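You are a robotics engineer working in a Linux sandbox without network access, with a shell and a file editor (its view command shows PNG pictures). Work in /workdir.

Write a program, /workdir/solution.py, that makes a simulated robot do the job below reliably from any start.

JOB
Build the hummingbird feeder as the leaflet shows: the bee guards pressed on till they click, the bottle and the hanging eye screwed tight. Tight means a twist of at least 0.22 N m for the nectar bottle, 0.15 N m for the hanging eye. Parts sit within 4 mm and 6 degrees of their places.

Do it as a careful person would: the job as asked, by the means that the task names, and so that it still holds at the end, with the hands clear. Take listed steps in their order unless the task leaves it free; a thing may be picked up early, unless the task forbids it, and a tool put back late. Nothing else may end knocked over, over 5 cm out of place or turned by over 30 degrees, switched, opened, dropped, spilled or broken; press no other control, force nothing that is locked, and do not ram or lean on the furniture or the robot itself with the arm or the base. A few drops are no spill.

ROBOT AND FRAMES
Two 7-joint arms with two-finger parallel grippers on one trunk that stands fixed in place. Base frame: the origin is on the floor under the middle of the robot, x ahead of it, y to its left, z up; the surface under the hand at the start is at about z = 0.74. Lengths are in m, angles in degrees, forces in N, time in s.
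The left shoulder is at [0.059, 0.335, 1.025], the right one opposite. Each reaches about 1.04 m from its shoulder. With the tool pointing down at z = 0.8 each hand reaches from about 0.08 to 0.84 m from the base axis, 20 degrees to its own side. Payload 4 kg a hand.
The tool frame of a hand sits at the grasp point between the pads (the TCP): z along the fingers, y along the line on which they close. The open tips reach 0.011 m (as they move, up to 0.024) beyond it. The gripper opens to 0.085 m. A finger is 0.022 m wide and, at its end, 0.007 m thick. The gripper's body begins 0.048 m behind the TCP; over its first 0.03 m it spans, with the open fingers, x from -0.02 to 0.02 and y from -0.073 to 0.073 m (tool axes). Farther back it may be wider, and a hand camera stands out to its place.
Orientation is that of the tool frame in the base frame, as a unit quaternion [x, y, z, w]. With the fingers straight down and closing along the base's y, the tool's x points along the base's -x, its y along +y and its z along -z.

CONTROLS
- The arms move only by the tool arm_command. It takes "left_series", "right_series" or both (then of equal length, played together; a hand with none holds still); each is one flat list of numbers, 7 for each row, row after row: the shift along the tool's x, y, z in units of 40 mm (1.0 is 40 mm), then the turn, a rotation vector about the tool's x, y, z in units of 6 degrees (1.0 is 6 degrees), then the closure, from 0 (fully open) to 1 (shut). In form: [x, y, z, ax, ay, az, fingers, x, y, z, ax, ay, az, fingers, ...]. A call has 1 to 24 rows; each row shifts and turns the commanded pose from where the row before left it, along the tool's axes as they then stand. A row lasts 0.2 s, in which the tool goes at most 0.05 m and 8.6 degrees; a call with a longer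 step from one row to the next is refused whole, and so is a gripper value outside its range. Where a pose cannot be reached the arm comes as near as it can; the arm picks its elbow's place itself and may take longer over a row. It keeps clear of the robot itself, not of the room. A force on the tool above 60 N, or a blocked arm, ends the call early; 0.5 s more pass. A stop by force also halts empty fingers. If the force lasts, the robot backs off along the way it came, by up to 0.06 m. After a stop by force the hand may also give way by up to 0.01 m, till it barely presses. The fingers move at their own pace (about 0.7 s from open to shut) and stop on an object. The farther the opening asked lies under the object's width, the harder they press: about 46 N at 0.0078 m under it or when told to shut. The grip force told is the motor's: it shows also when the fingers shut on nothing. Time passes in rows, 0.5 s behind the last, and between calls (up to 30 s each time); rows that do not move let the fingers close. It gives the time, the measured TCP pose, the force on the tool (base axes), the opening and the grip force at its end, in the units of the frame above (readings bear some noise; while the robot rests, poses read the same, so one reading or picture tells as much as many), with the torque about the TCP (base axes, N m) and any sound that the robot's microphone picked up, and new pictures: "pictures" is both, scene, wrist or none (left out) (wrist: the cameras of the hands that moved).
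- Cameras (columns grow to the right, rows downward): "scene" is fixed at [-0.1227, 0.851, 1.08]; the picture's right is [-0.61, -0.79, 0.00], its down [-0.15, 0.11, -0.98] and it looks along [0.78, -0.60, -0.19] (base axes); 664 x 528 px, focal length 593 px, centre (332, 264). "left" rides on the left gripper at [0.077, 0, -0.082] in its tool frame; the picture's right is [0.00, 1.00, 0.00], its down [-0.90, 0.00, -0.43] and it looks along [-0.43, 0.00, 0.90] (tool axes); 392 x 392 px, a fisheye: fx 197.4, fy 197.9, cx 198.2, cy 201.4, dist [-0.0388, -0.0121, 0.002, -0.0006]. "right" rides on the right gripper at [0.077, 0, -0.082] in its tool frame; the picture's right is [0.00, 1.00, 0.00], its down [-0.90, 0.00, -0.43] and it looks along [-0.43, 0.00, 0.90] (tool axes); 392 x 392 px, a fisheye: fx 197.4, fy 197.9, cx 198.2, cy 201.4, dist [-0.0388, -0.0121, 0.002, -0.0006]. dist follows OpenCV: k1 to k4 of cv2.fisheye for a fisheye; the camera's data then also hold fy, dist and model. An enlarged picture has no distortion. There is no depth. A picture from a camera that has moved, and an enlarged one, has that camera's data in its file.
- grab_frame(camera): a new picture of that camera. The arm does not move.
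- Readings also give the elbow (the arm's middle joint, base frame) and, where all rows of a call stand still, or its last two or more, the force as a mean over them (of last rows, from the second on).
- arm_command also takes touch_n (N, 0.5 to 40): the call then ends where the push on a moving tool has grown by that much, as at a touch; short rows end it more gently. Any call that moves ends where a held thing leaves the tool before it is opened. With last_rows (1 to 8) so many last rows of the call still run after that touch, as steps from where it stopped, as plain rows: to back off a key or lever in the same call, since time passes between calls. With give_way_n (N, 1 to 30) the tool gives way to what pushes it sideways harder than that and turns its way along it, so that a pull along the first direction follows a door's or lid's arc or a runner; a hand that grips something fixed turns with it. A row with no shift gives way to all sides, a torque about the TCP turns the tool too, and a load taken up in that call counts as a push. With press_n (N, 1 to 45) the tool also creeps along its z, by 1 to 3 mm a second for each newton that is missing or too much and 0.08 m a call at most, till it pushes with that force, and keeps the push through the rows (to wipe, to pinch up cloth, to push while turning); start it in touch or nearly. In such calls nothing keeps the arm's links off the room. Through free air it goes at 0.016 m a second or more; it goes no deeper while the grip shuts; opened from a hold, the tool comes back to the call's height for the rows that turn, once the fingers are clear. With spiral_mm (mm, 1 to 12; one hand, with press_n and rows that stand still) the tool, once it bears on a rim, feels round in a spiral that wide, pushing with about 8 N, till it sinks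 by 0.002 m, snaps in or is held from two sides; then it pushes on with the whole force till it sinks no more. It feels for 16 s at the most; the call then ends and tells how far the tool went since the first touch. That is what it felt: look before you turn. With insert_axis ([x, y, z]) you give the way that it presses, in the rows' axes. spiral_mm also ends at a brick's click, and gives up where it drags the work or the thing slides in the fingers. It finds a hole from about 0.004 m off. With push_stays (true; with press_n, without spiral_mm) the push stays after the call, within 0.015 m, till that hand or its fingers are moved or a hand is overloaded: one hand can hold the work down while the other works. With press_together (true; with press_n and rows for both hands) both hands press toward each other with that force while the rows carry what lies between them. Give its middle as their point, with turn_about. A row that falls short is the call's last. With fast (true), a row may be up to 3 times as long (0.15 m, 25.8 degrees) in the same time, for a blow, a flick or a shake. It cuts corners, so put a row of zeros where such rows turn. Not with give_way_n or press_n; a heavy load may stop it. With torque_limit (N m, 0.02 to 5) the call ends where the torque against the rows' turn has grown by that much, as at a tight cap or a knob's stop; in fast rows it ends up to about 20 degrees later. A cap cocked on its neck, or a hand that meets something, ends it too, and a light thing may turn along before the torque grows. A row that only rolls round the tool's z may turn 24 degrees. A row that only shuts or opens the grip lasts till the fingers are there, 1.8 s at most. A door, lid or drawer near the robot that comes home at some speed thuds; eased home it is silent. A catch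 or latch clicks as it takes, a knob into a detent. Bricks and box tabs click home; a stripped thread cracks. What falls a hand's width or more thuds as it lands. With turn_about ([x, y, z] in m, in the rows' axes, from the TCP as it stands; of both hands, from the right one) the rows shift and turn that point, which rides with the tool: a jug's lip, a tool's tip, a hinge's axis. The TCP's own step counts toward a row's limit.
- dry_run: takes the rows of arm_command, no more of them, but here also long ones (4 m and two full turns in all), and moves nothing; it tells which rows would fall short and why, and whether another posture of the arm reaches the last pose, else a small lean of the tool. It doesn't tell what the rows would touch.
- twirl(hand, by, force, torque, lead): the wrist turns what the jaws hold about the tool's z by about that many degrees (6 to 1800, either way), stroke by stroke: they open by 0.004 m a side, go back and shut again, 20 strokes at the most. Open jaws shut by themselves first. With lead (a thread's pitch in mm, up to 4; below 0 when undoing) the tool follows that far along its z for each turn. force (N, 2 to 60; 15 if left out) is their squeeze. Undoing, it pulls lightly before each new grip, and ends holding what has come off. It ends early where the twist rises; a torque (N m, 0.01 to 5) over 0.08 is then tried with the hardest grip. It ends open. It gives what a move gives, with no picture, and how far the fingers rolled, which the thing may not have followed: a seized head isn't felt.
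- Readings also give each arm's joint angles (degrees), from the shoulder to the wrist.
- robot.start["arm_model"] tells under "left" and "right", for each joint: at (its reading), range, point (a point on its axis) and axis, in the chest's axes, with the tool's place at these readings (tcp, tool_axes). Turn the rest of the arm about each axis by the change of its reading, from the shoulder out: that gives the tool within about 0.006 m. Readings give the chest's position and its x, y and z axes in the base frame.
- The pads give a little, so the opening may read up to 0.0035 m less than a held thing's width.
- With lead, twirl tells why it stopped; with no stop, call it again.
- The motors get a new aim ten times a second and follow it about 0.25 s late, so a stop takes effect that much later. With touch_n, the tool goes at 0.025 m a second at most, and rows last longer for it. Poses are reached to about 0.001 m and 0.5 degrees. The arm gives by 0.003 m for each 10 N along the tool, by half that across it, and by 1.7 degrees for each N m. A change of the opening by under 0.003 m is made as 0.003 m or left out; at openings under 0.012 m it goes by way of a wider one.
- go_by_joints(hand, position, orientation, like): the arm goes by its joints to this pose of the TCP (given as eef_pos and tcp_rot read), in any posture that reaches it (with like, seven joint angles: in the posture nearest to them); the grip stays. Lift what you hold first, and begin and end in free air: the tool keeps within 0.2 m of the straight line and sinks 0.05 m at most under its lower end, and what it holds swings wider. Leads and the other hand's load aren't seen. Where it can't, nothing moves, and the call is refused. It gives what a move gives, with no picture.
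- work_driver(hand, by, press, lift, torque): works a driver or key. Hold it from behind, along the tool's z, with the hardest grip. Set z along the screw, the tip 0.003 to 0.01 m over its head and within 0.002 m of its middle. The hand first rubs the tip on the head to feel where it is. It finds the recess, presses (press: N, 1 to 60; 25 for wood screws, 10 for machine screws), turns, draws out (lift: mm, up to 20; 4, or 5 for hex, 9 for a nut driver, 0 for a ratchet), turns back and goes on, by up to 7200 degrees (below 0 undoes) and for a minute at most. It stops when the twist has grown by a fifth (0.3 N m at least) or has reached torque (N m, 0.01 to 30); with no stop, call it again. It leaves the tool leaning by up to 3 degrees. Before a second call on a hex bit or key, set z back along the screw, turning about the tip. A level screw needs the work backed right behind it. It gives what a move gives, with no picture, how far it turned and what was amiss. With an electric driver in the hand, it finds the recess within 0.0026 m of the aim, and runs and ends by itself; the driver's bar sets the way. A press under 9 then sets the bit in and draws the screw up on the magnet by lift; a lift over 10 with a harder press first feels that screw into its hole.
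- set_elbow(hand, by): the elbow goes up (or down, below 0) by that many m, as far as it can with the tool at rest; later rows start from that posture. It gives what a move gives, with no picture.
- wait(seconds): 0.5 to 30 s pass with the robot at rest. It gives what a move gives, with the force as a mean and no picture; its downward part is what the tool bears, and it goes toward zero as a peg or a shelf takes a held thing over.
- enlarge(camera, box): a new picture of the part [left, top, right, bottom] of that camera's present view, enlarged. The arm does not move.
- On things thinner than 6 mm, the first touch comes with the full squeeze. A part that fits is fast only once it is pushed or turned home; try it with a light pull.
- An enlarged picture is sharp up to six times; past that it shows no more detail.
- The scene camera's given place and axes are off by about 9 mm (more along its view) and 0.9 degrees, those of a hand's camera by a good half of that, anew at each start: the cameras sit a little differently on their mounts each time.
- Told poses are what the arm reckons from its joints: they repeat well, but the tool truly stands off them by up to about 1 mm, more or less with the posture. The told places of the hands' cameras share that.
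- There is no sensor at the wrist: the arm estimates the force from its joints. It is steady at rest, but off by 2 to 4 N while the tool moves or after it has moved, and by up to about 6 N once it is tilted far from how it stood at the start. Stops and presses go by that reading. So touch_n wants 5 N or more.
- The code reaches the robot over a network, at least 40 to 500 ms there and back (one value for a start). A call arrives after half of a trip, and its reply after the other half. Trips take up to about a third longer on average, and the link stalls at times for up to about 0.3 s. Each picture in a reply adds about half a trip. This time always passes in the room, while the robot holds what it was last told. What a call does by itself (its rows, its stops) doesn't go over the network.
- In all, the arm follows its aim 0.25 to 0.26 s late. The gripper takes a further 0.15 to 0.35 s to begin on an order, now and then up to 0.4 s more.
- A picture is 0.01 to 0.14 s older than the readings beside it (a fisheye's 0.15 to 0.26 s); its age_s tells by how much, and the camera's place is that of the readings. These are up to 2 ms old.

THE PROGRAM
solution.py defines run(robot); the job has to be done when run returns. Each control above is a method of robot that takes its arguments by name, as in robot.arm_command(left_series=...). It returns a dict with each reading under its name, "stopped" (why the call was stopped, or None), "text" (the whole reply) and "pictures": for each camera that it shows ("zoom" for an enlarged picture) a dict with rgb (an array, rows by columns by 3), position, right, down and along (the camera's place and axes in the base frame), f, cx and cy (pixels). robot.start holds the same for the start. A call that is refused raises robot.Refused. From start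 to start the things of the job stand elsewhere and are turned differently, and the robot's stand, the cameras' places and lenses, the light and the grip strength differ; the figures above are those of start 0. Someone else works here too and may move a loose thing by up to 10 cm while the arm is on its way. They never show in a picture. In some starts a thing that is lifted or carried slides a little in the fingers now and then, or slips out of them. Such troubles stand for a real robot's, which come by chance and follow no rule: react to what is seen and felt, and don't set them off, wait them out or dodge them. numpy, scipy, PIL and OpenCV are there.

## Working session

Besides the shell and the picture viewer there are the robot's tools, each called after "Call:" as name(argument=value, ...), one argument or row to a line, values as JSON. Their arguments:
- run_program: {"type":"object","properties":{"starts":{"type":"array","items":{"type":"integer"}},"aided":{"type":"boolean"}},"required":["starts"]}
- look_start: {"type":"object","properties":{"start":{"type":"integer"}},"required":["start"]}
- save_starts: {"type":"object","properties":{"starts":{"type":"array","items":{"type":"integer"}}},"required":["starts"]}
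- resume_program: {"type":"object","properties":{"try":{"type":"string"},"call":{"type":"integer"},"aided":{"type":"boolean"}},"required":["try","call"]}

Start 0 reads:
clock: 0.0
left_eef_pos: [0.5109, 0.1863, 1.0273]
left_tcp_rot: [0.0, 1.0, 0.0, 0.001]
left_wrist_force: [0.0, 0.0, 0.0]
left_torque: [0.0, 0.0, 0.0]
left_opening: 0.0852
left_finger_force: 0.1
left_joint angles: [-8.9, 29.6, -43.9, 79.1, 20.4, 79.2, 145.1]
left_elbow: [0.26, 0.3688, 1.3929]
right_eef_pos: [0.5098, -0.1881, 0.9988]
right_tcp_rot: [0.0, 1.0, 0.0, 0.0]
right_wrist_force: [0.0, 0.0, 0.0]
right_torque: [0.0, 0.0, 0.0]
right_opening: 0.0852
right_finger_force: 0.0
right_joint angles: [-11.8, 32.2, -48.6, 82.9, 24.4, 75.8, 141.6]
right_elbow: [0.274, -0.3822, 1.3829]
chest position: [-0.0001, -0.0001, 1.0249]
chest axes: [[1.0, 0.0, 0.0], [0.0, 1.0, 0.0], [0.0, 0.0, 1.0]]
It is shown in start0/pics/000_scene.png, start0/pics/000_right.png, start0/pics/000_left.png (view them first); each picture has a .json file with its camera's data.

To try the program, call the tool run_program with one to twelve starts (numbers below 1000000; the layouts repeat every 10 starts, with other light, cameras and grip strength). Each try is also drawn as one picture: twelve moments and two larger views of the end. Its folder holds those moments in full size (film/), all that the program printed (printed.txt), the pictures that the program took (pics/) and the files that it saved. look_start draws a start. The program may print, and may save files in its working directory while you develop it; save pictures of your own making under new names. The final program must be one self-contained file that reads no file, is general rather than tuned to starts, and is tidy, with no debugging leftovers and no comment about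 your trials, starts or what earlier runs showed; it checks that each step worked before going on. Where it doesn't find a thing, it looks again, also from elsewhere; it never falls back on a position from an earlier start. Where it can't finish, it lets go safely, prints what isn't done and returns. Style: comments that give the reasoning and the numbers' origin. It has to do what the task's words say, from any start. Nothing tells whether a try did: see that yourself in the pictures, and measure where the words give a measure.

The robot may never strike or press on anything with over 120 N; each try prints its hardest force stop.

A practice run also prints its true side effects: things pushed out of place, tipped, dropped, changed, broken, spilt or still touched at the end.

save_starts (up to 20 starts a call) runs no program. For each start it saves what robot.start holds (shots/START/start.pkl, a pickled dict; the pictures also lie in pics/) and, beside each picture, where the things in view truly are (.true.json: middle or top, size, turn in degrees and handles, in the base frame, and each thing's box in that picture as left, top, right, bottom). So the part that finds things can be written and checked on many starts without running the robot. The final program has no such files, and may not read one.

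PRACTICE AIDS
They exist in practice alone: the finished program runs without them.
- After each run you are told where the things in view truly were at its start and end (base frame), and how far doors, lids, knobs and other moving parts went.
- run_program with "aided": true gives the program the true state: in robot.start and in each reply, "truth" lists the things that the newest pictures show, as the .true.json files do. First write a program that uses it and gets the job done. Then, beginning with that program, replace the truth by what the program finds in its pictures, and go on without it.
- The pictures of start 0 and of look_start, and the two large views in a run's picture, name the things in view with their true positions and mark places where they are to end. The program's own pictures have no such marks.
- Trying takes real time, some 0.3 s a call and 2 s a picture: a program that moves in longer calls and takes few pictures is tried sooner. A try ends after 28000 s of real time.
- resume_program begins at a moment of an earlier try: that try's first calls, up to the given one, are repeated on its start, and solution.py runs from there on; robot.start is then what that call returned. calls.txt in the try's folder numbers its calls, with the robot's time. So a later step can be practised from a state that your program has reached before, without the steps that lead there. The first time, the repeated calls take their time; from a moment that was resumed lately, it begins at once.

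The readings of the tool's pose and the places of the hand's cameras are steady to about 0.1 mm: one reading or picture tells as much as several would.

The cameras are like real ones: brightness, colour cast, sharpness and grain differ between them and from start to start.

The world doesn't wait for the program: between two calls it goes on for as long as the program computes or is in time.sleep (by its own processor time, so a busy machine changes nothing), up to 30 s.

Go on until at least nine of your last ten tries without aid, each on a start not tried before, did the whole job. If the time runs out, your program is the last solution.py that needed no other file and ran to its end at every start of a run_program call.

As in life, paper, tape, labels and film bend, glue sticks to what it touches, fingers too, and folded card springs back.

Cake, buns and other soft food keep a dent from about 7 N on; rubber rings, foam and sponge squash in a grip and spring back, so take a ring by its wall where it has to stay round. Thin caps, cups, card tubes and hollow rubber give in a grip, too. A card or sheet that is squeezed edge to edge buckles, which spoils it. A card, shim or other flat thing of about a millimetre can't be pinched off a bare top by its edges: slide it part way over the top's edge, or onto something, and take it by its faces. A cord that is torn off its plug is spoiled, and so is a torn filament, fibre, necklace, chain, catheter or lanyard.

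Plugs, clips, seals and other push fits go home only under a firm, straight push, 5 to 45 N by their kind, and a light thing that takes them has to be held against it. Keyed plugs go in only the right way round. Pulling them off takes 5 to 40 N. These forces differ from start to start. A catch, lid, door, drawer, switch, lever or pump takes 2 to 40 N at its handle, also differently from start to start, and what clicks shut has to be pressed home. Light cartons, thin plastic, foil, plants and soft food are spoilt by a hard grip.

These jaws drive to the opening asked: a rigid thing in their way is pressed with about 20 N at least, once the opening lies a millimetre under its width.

```bash
cd /workdir && ls -laR . | head -50 && cat start0/pics/*.json
```

```text
.:
total 16
drwxr-xr-x  4 agent agent 4096 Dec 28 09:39 .
drwxr-xr-x 22 root  root  4096 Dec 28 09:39 ..
drwxr-xr-x  2 agent agent 4096 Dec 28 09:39 pics
drwxr-xr-x  3 agent agent 4096 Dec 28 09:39 start0

./pics:
total 8
drwxr-xr-x 2 agent agent 4096 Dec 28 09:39 .
drwxr-xr-x 4 agent agent 4096 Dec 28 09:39 ..

./start0:
total 12
drwxr-xr-x 3 agent agent 4096 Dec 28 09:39 .
drwxr-xr-x 4 agent agent 4096 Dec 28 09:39 ..
drwxr-xr-x 2 agent agent 4096 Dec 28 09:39 pics

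./start0/pics:
total 960
drwxr-xr-x 2 agent agent   4096 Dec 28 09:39 .
drwxr-xr-x 3 agent agent   4096 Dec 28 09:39 ..
-rw-r--r-- 1 agent agent    272 Jan  1  1970 000_left.json
-rw-r--r-- 1 agent agent 221085 Jan  1  1970 000_left.png
-rw-r--r-- 1 agent agent    275 Jan  1  1970 000_right.json
-rw-r--r-- 1 agent agent 233131 Jan  1  1970 000_right.png
-rw-r--r-- 1 agent agent    197 Jan  1  1970 000_scene.json
-rw-r--r-- 1 agent agent 506506 Jan  1  1970 000_scene.png
{"position": [0.4338, 0.1864, 1.1088], "right": [0.001, 1.0, -0.0029], "down": [0.9017, 0.0004, 0.4323], "along": [0.4323, -0.0031, -0.9017], "f": 197.4, "cx": 198.2, "cy": 201.4, "fy": 197.9, "dist": [-0.0388, -0.0121, 0.002, -0.0006], "model": "fisheye", "age_s": 0.219}{"position": [0.4332, -0.1871, 1.0812], "right": [0.0016, 1.0, -0.0018], "down": [0.9026, -0.0007, 0.4305], "along": [0.4305, -0.0024, -0.9026], "f": 197.4, "cx": 198.2, "cy": 201.4, "fy": 197.9, "dist": [-0.0388, -0.0121, 0.002, -0.0006], "model": "fisheye", "age_s": 0.244}{"position": [-0.1227, 0.851, 1.08], "right": [-0.6073, -0.7945, 0.0], "down": [-0.1483, 0.1134, -0.9824], "along": [0.7805, -0.5966, -0.1867], "f": 593.4, "cx": 332.0, "cy": 264.0, "age_s": 0.039}
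```

View /workdir/start0/pics/000_scene.png

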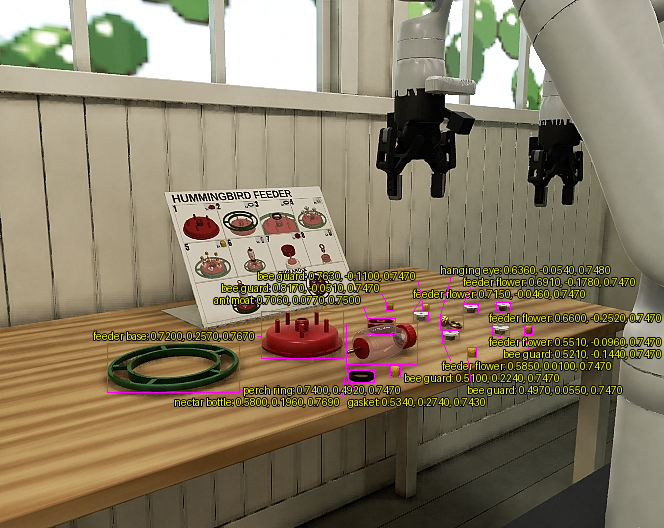

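View /workdir/start0/pics/000_right.png

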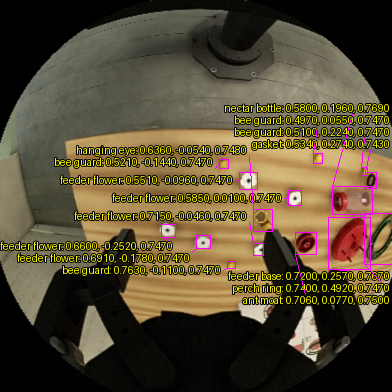

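View /workdir/start0/pics/000_left.png

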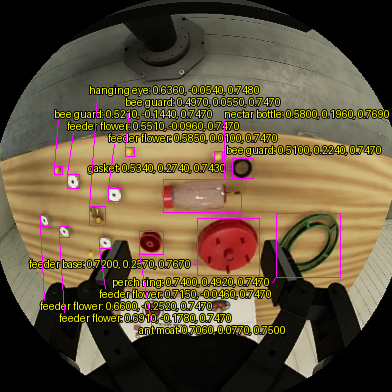

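Call:
save_starts(
  starts=[0,1,2,3,4,5,6,7,8,9,10,11,12,13,14,15,16,17,18,19],
)

```text
shots/0: start.pkl, pics/000_scene.true.json, pics/000_right.true.json, pics/000_left.true.json
shots/1: start.pkl, pics/000_scene.true.json, pics/000_right.true.json, pics/000_left.true.json
shots/2: start.pkl, pics/000_scene.true.json, pics/000_right.true.json, pics/000_left.true.json
shots/3: start.pkl, pics/000_scene.true.json, pics/000_right.true.json, pics/000_left.true.json
shots/4: start.pkl, pics/000_scene.true.json, pics/000_right.true.json, pics/000_left.true.json
shots/5: start.pkl, pics/000_scene.true.json, pics/000_right.true.json, pics/000_left.true.json
shots/6: start.pkl, pics/000_scene.true.json, pics/000_right.true.json, pics/000_left.true.json
shots/7: start.pkl, pics/000_scene.true.json, pics/000_right.true.json, pics/000_left.true.json
shots/8: start.pkl, pics/000_scene.true.json, pics/000_right.true.json, pics/000_left.true.json
shots/9: start.pkl, pics/000_scene.true.json, pics/000_right.true.json, pics/000_left.true.json
shots/10: start.pkl, pics/000_scene.true.json, pics/000_right.true.json, pics/000_left.true.json
shots/11: start.pkl, pics/000_scene.true.json, pics/000_right.true.json, pics/000_left.true.json
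shots/12: start.pkl, pics/000_scene.true.json, pics/000_right.true.json, pics/000_left.true.json
shots/13: start.pkl, pics/000_scene.true.json, pics/000_right.true.json, pics/000_left.true.json
shots/14: start.pkl, pics/000_scene.true.json, pics/000_right.true.json, pics/000_left.true.json
shots/15: start.pkl, pics/000_scene.true.json, pics/000_right.true.json, pics/000_left.true.json
shots/16: start.pkl, pics/000_scene.true.json, pics/000_right.true.json, pics/000_left.true.json
shots/17: start.pkl, pics/000_scene.true.json, pics/000_right.true.json, pics/000_left.true.json
shots/18: start.pkl, pics/000_scene.true.json, pics/000_right.true.json, pics/000_left.true.json
shots/19: start.pkl, pics/000_scene.true.json, pics/000_right.true.json, pics/000_left.true.json
```

```bash
cd /workdir && nproc && free -g && python3 -c "
import sys,numpy,scipy,cv2,PIL
print(sys.version,numpy.__version__,scipy.__version__,cv2.__version__,PIL.__version__)"; pip list 2>/dev/null | head -50
```

```text
2
               total        used        free      shared  buff/cache   available
Mem:               3           0           3           0           0           3
Swap:              0           0           0
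3.13.15 (main, Aug  5 2026, 12:25:43) [GCC 15.3.0] 2.3.5 1.16.1 4.12.0 12.3.0
```

```bash
cd /workdir && ls shots/0 shots/0/pics && cat shots/0/pics/000_scene.true.json && echo && python3 -c "
import pickle
d=pickle.load(open('shots/0/start.pkl','rb'))
for k,v in d.items():
    if k=='pictures':
        for c,p in v.items(): print(c,{a:(b if a!='rgb' else b.shape) for a,b in p.items()})
    else: print(k,':',v)
"
```

```text
shots/0:
pics
start.pkl

shots/0/pics:
000_left.json
000_left.png
000_left.true.json
000_right.json
000_right.png
000_right.true.json
000_scene.json
000_scene.png
000_scene.true.json
{"time_s": 0.0, "things": [{"name": "feeder base", "centre": [0.72, 0.257, 0.767], "size": [0.148, 0.148, 0.054], "yaw": 91.0, "tilt": 0, "foot_top_z": [0.74, 0.794], "box": [261, 311, 343, 358]}, {"name": "perch ring", "centre": [0.74, 0.492, 0.747], "size": [0.203, 0.203, 0.014], "yaw": -136.0, "tilt": 0, "foot_top_z": [0.74, 0.754], "box": [107, 343, 239, 392]}, {"name": "gasket", "centre": [0.534, 0.274, 0.743], "size": [0.04, 0.04, 0.006], "yaw": 100.0, "tilt": 0, "foot_top_z": [0.74, 0.746], "box": [348, 370, 374, 382]}, {"name": "feeder flower", "centre": [0.585, 0.01, 0.747], "size": [0.032, 0.03, 0.014], "yaw": 26.0, "tilt": 0, "foot_top_z": [0.74, 0.754], "box": [442, 330, 459, 341]}, {"name": "feeder flower", "centre": [0.715, -0.046, 0.747], "size": [0.032, 0.03, 0.014], "yaw": 58.0, "tilt": 0, "foot_top_z": [0.74, 0.754], "box": [413, 311, 428, 321]}, {"name": "feeder flower", "centre": [0.66, -0.252, 0.747], "size": [0.032, 0.03, 0.014], "yaw": 138.0, "tilt": 0, "foot_top_z": [0.74, 0.754], "box": [496, 302, 510, 311]}, {"name": "feeder flower", "centre": [0.551, -0.096, 0.747], "size": [0.032, 0.03, 0.014], "yaw": 89.0, "tilt": 0, "foot_top_z": [0.74, 0.754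], "box": [492, 325, 509, 335]}, {"name": "feeder flower", "centre": [0.691, -0.178, 0.747], "size": [0.032, 0.03, 0.014], "yaw": -15.0, "tilt": 0, "foot_top_z": [0.74, 0.754], "box": [463, 304, 478, 313]}, {"name": "ant moat", "centre": [0.706, 0.077, 0.75], "size": [0.054, 0.053, 0.02], "yaw": -106.0, "tilt": 0, "foot_top_z": [0.74, 0.76], "box": [367, 318, 395, 334]}, {"name": "bee guard", "centre": [0.521, -0.144, 0.747], "size": [0.016, 0.016, 0.015], "yaw": -50.0, "tilt": 0, "foot_top_z": [0.74, 0.755], "box": [524, 325, 532, 334]}, {"name": "bee guard", "centre": [0.51, 0.224, 0.747], "size": [0.016, 0.016, 0.015], "yaw": 60.0, "tilt": 0, "foot_top_z": [0.74, 0.755], "box": [390, 365, 400, 377]}, {"name": "bee guard", "centre": [0.817, -0.051, 0.747], "size": [0.016, 0.016, 0.015], "yaw": 140.0, "tilt": 0, "foot_top_z": [0.74, 0.755], "box": [386, 303, 393, 310]}, {"name": "bee guard", "centre": [0.763, -0.11, 0.747], "size": [0.016, 0.016, 0.015], "yaw": 180.0, "tilt": 0, "foot_top_z": [0.74, 0.755], "box": [422, 303, 429, 311]}, {"name": "bee guard", "centre": [0.497, 0.055, 0.747], "size": [0.016, 0.016, 0.015], "yaw": -147.0, "tilt": 0, "foot_top_z": [0.74, 0.755], "box": [467, 347, 476, 357]}, {"name": "nectar bottle", "centre": [0.58, 0.196, 0.769], "size": [0.058, 0.058, 0.145], "yaw": -86.0, "tilt": 90, "foot_top_z": [0.74, 0.798], "box": [346, 323, 417, 364]}, {"name": "hanging eye", "centre": [0.636, -0.054, 0.748], "size": [0.033, 0.022, 0.045], "yaw": -54.0, "tilt": 105, "foot_top_z": [0.73, 0.765], "box": [440, 315, 463, 329]}]}
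stopped : None
text : clock: 0.0
left_eef_pos: [0.5109, 0.1863, 1.0273]
left_tcp_rot: [0.0, 1.0, 0.0, 0.001]
left_wrist_force: [0.0, 0.0, 0.0]
left_torque: [0.0, 0.0, 0.0]
left_opening: 0.0852
left_finger_force: 0.1
left_joint angles: [-8.9, 29.6, -43.9, 79.1, 20.4, 79.2, 145.1]
left_elbow: [0.26, 0.3688, 1.3929]
right_eef_pos: [0.5098, -0.1881, 0.9988]
right_tcp_rot: [0.0, 1.0, 0.0, 0.0]
right_wrist_force: [0.0, 0.0, 0.0]
right_torque: [0.0, 0.0, 0.0]
right_opening: 0.0852
right_finger_force: 0.0
right_joint angles: [-11.8, 32.2, -48.6, 82.9, 24.4, 75.8, 141.6]
right_elbow: [0.274, -0.3822, 1.3829]
chest position: [-0.0001, -0.0001, 1.0249]
chest axes: [[1.0, 0.0, 0.0], [0.0, 1.0, 0.0], [0.0, 0.0, 1.0]]
clock : 0.0
left_eef_pos : [0.5109, 0.1863, 1.0273]
left_tcp_rot : [0.0, 1.0, 0.0, 0.001]
left_wrist_force : [0.0, 0.0, 0.0]
left_torque : [0.0, 0.0, 0.0]
left_opening : 0.0852
left_finger_force : 0.1
left_joint angles : [-8.9, 29.6, -43.9, 79.1, 20.4, 79.2, 145.1]
left_elbow : [0.26, 0.3688, 1.3929]
right_eef_pos : [0.5098, -0.1881, 0.9988]
right_tcp_rot : [0.0, 1.0, 0.0, 0.0]
right_wrist_force : [0.0, 0.0, 0.0]
right_torque : [0.0, 0.0, 0.0]
right_opening : 0.0852
right_finger_force : 0.0
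right_joint angles : [-11.8, 32.2, -48.6, 82.9, 24.4, 75.8, 141.6]
right_elbow : [0.274, -0.3822, 1.3829]
chest position : [-0.0001, -0.0001, 1.0249]
chest axes : [[1.0, 0.0, 0.0], [0.0, 1.0, 0.0], [0.0, 0.0, 1.0]]
scene {'position': array([-0.1227,  0.851 ,  1.08  ]), 'right': array([-0.6073, -0.7945,  0.    ]), 'down': array([-0.1483,  0.1134, -0.9824]), 'along': array([ 0.7805, -0.5966, -0.1867]), 'f': 593.4, 'cx': 332.0, 'cy': 264.0, 'age_s': 0.039, 'rgb': (528, 664, 3)}
right {'position': array([ 0.4332, -0.1871,  1.0812]), 'right': array([ 0.0016,  1.    , -0.0018]), 'down': array([ 9.026e-01, -7.000e-04,  4.305e-01]), 'along': array([ 0.4305, -0.0024, -0.9026]), 'f': 197.4, 'cx': 198.2, 'cy': 201.4, 'fy': 197.9, 'dist': array([-0.0388, -0.0121,  0.002 , -0.0006]), 'model': 'fisheye', 'age_s': 0.244, 'rgb': (392, 392, 3)}
left {'position': array([0.4338, 0.1864, 1.1088]), 'right': array([ 0.001 ,  1.    , -0.0029]), 'down': array([9.017e-01, 4.000e-04, 4.323e-01]), 'along': array([ 0.4323, -0.0031, -0.9017]), 'f': 197.4, 'cx': 198.2, 'cy': 201.4, 'fy': 197.9, 'dist': array([-0.0388, -0.0121,  0.002 , -0.0006]), 'model': 'fisheye', 'age_s': 0.219, 'rgb': (392, 392, 3)}
arm_model : {'left': {'at': [-8.94, 29.57, -43.89, 79.13, 20.39, 79.23, 145.06], 'range': [[-175.0, 175.0], [-126.0, 126.0], [-175.0, 175.0], [2.0, 145.0], [-175.0, 175.0], [-117.0, 117.0], [-175.0, 175.0]], 'point': [[0.06, 0.33, -0.1284], [0.0592, 0.3353, 0.0], [0.1607, 0.3577, 0.183], [0.2602, 0.3687, 0.3681], [0.4251, 0.2463, 0.3317], [0.5103, 0.1866, 0.3121], [0.5105, 0.1863, 0.1446]], 'axis': [[0.0, 0.0, -1.0], [-0.1553, 0.9879, 0.0], [0.4875, 0.0767, 0.8698], [0.4837, 0.8056, -0.3421], [0.8058, -0.5625, -0.1853], [0.5725, 0.8199, 0.0002], [0.0015, -0.0008, -1.0]], 'slides': [False, False, False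, False, False, False, False], 'tcp': [0.5107, 0.1862, 0.0026], 'tool_axes': [[-1.0, -0.0003, -0.0015], [-0.0003, 1.0, -0.0008], [0.0015, -0.0008, -1.0]]}, 'right': {'at': [-11.8, 32.25, -48.58, 82.92, 24.36, 75.75, 141.64], 'range': [[-175.0, 175.0], [-126.0, 126.0], [-175.0, 175.0], [2.0, 145.0], [-175.0, 175.0], [-117.0, 117.0], [-175.0, 175.0]], 'point': [[0.06, -0.33, -0.1284], [0.0589, -0.3353, 0.0], [0.1675, -0.3645, 0.1779], [0.2743, -0.3825, 0.3584], [0.4296, -0.2522, 0.3097], [0.51, -0.1883, 0.2836], [0.5099, -0.1881, 0.1161]], 'axis': [[0.0, 0.0, 1.0], [0.2045, 0.9789, 0.0], [-0.5223, 0.1091, -0.8458], [-0.4855, 0.7773, 0.4001], [-0.7601, -0.6014, 0.2461], [-0.6204, 0.7843, 0.0003], [0.0002, -0.0003, 1.0]], 'slides': [False, False, False, False, False, False, False], 'tcp': [0.5098, -0.1881, -0.0259], 'tool_axes': [[-1.0, 0.0003, 0.0002], [0.0003, 1.0, 0.0003], [-0.0002, 0.0003, -1.0]]}}
```

```bash
cd /workdir && python3 -c "
from PIL import Image
W=Image.new('RGB',(664*3,528*4))
for i in range(10):
    W.paste(Image.open(f'shots/{i}/pics/000_scene.png'),(664*(i%3),528*(i//3)))
W.save('pics/scenes.png')
W=Image.new('RGB',(392*4,392*5))
for i in range(10):
    W.paste(Image.open(f'shots/{i}/pics/000_right.png'),(392*2*(i%2),392*(i//2)))
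    W.paste(Image.open(f'shots/{i}/pics/000_left.png'),(392*2*(i%2)+392,392*(i//2)))
W.save('pics/wrists.png')
"
```

```text
(no output)
```

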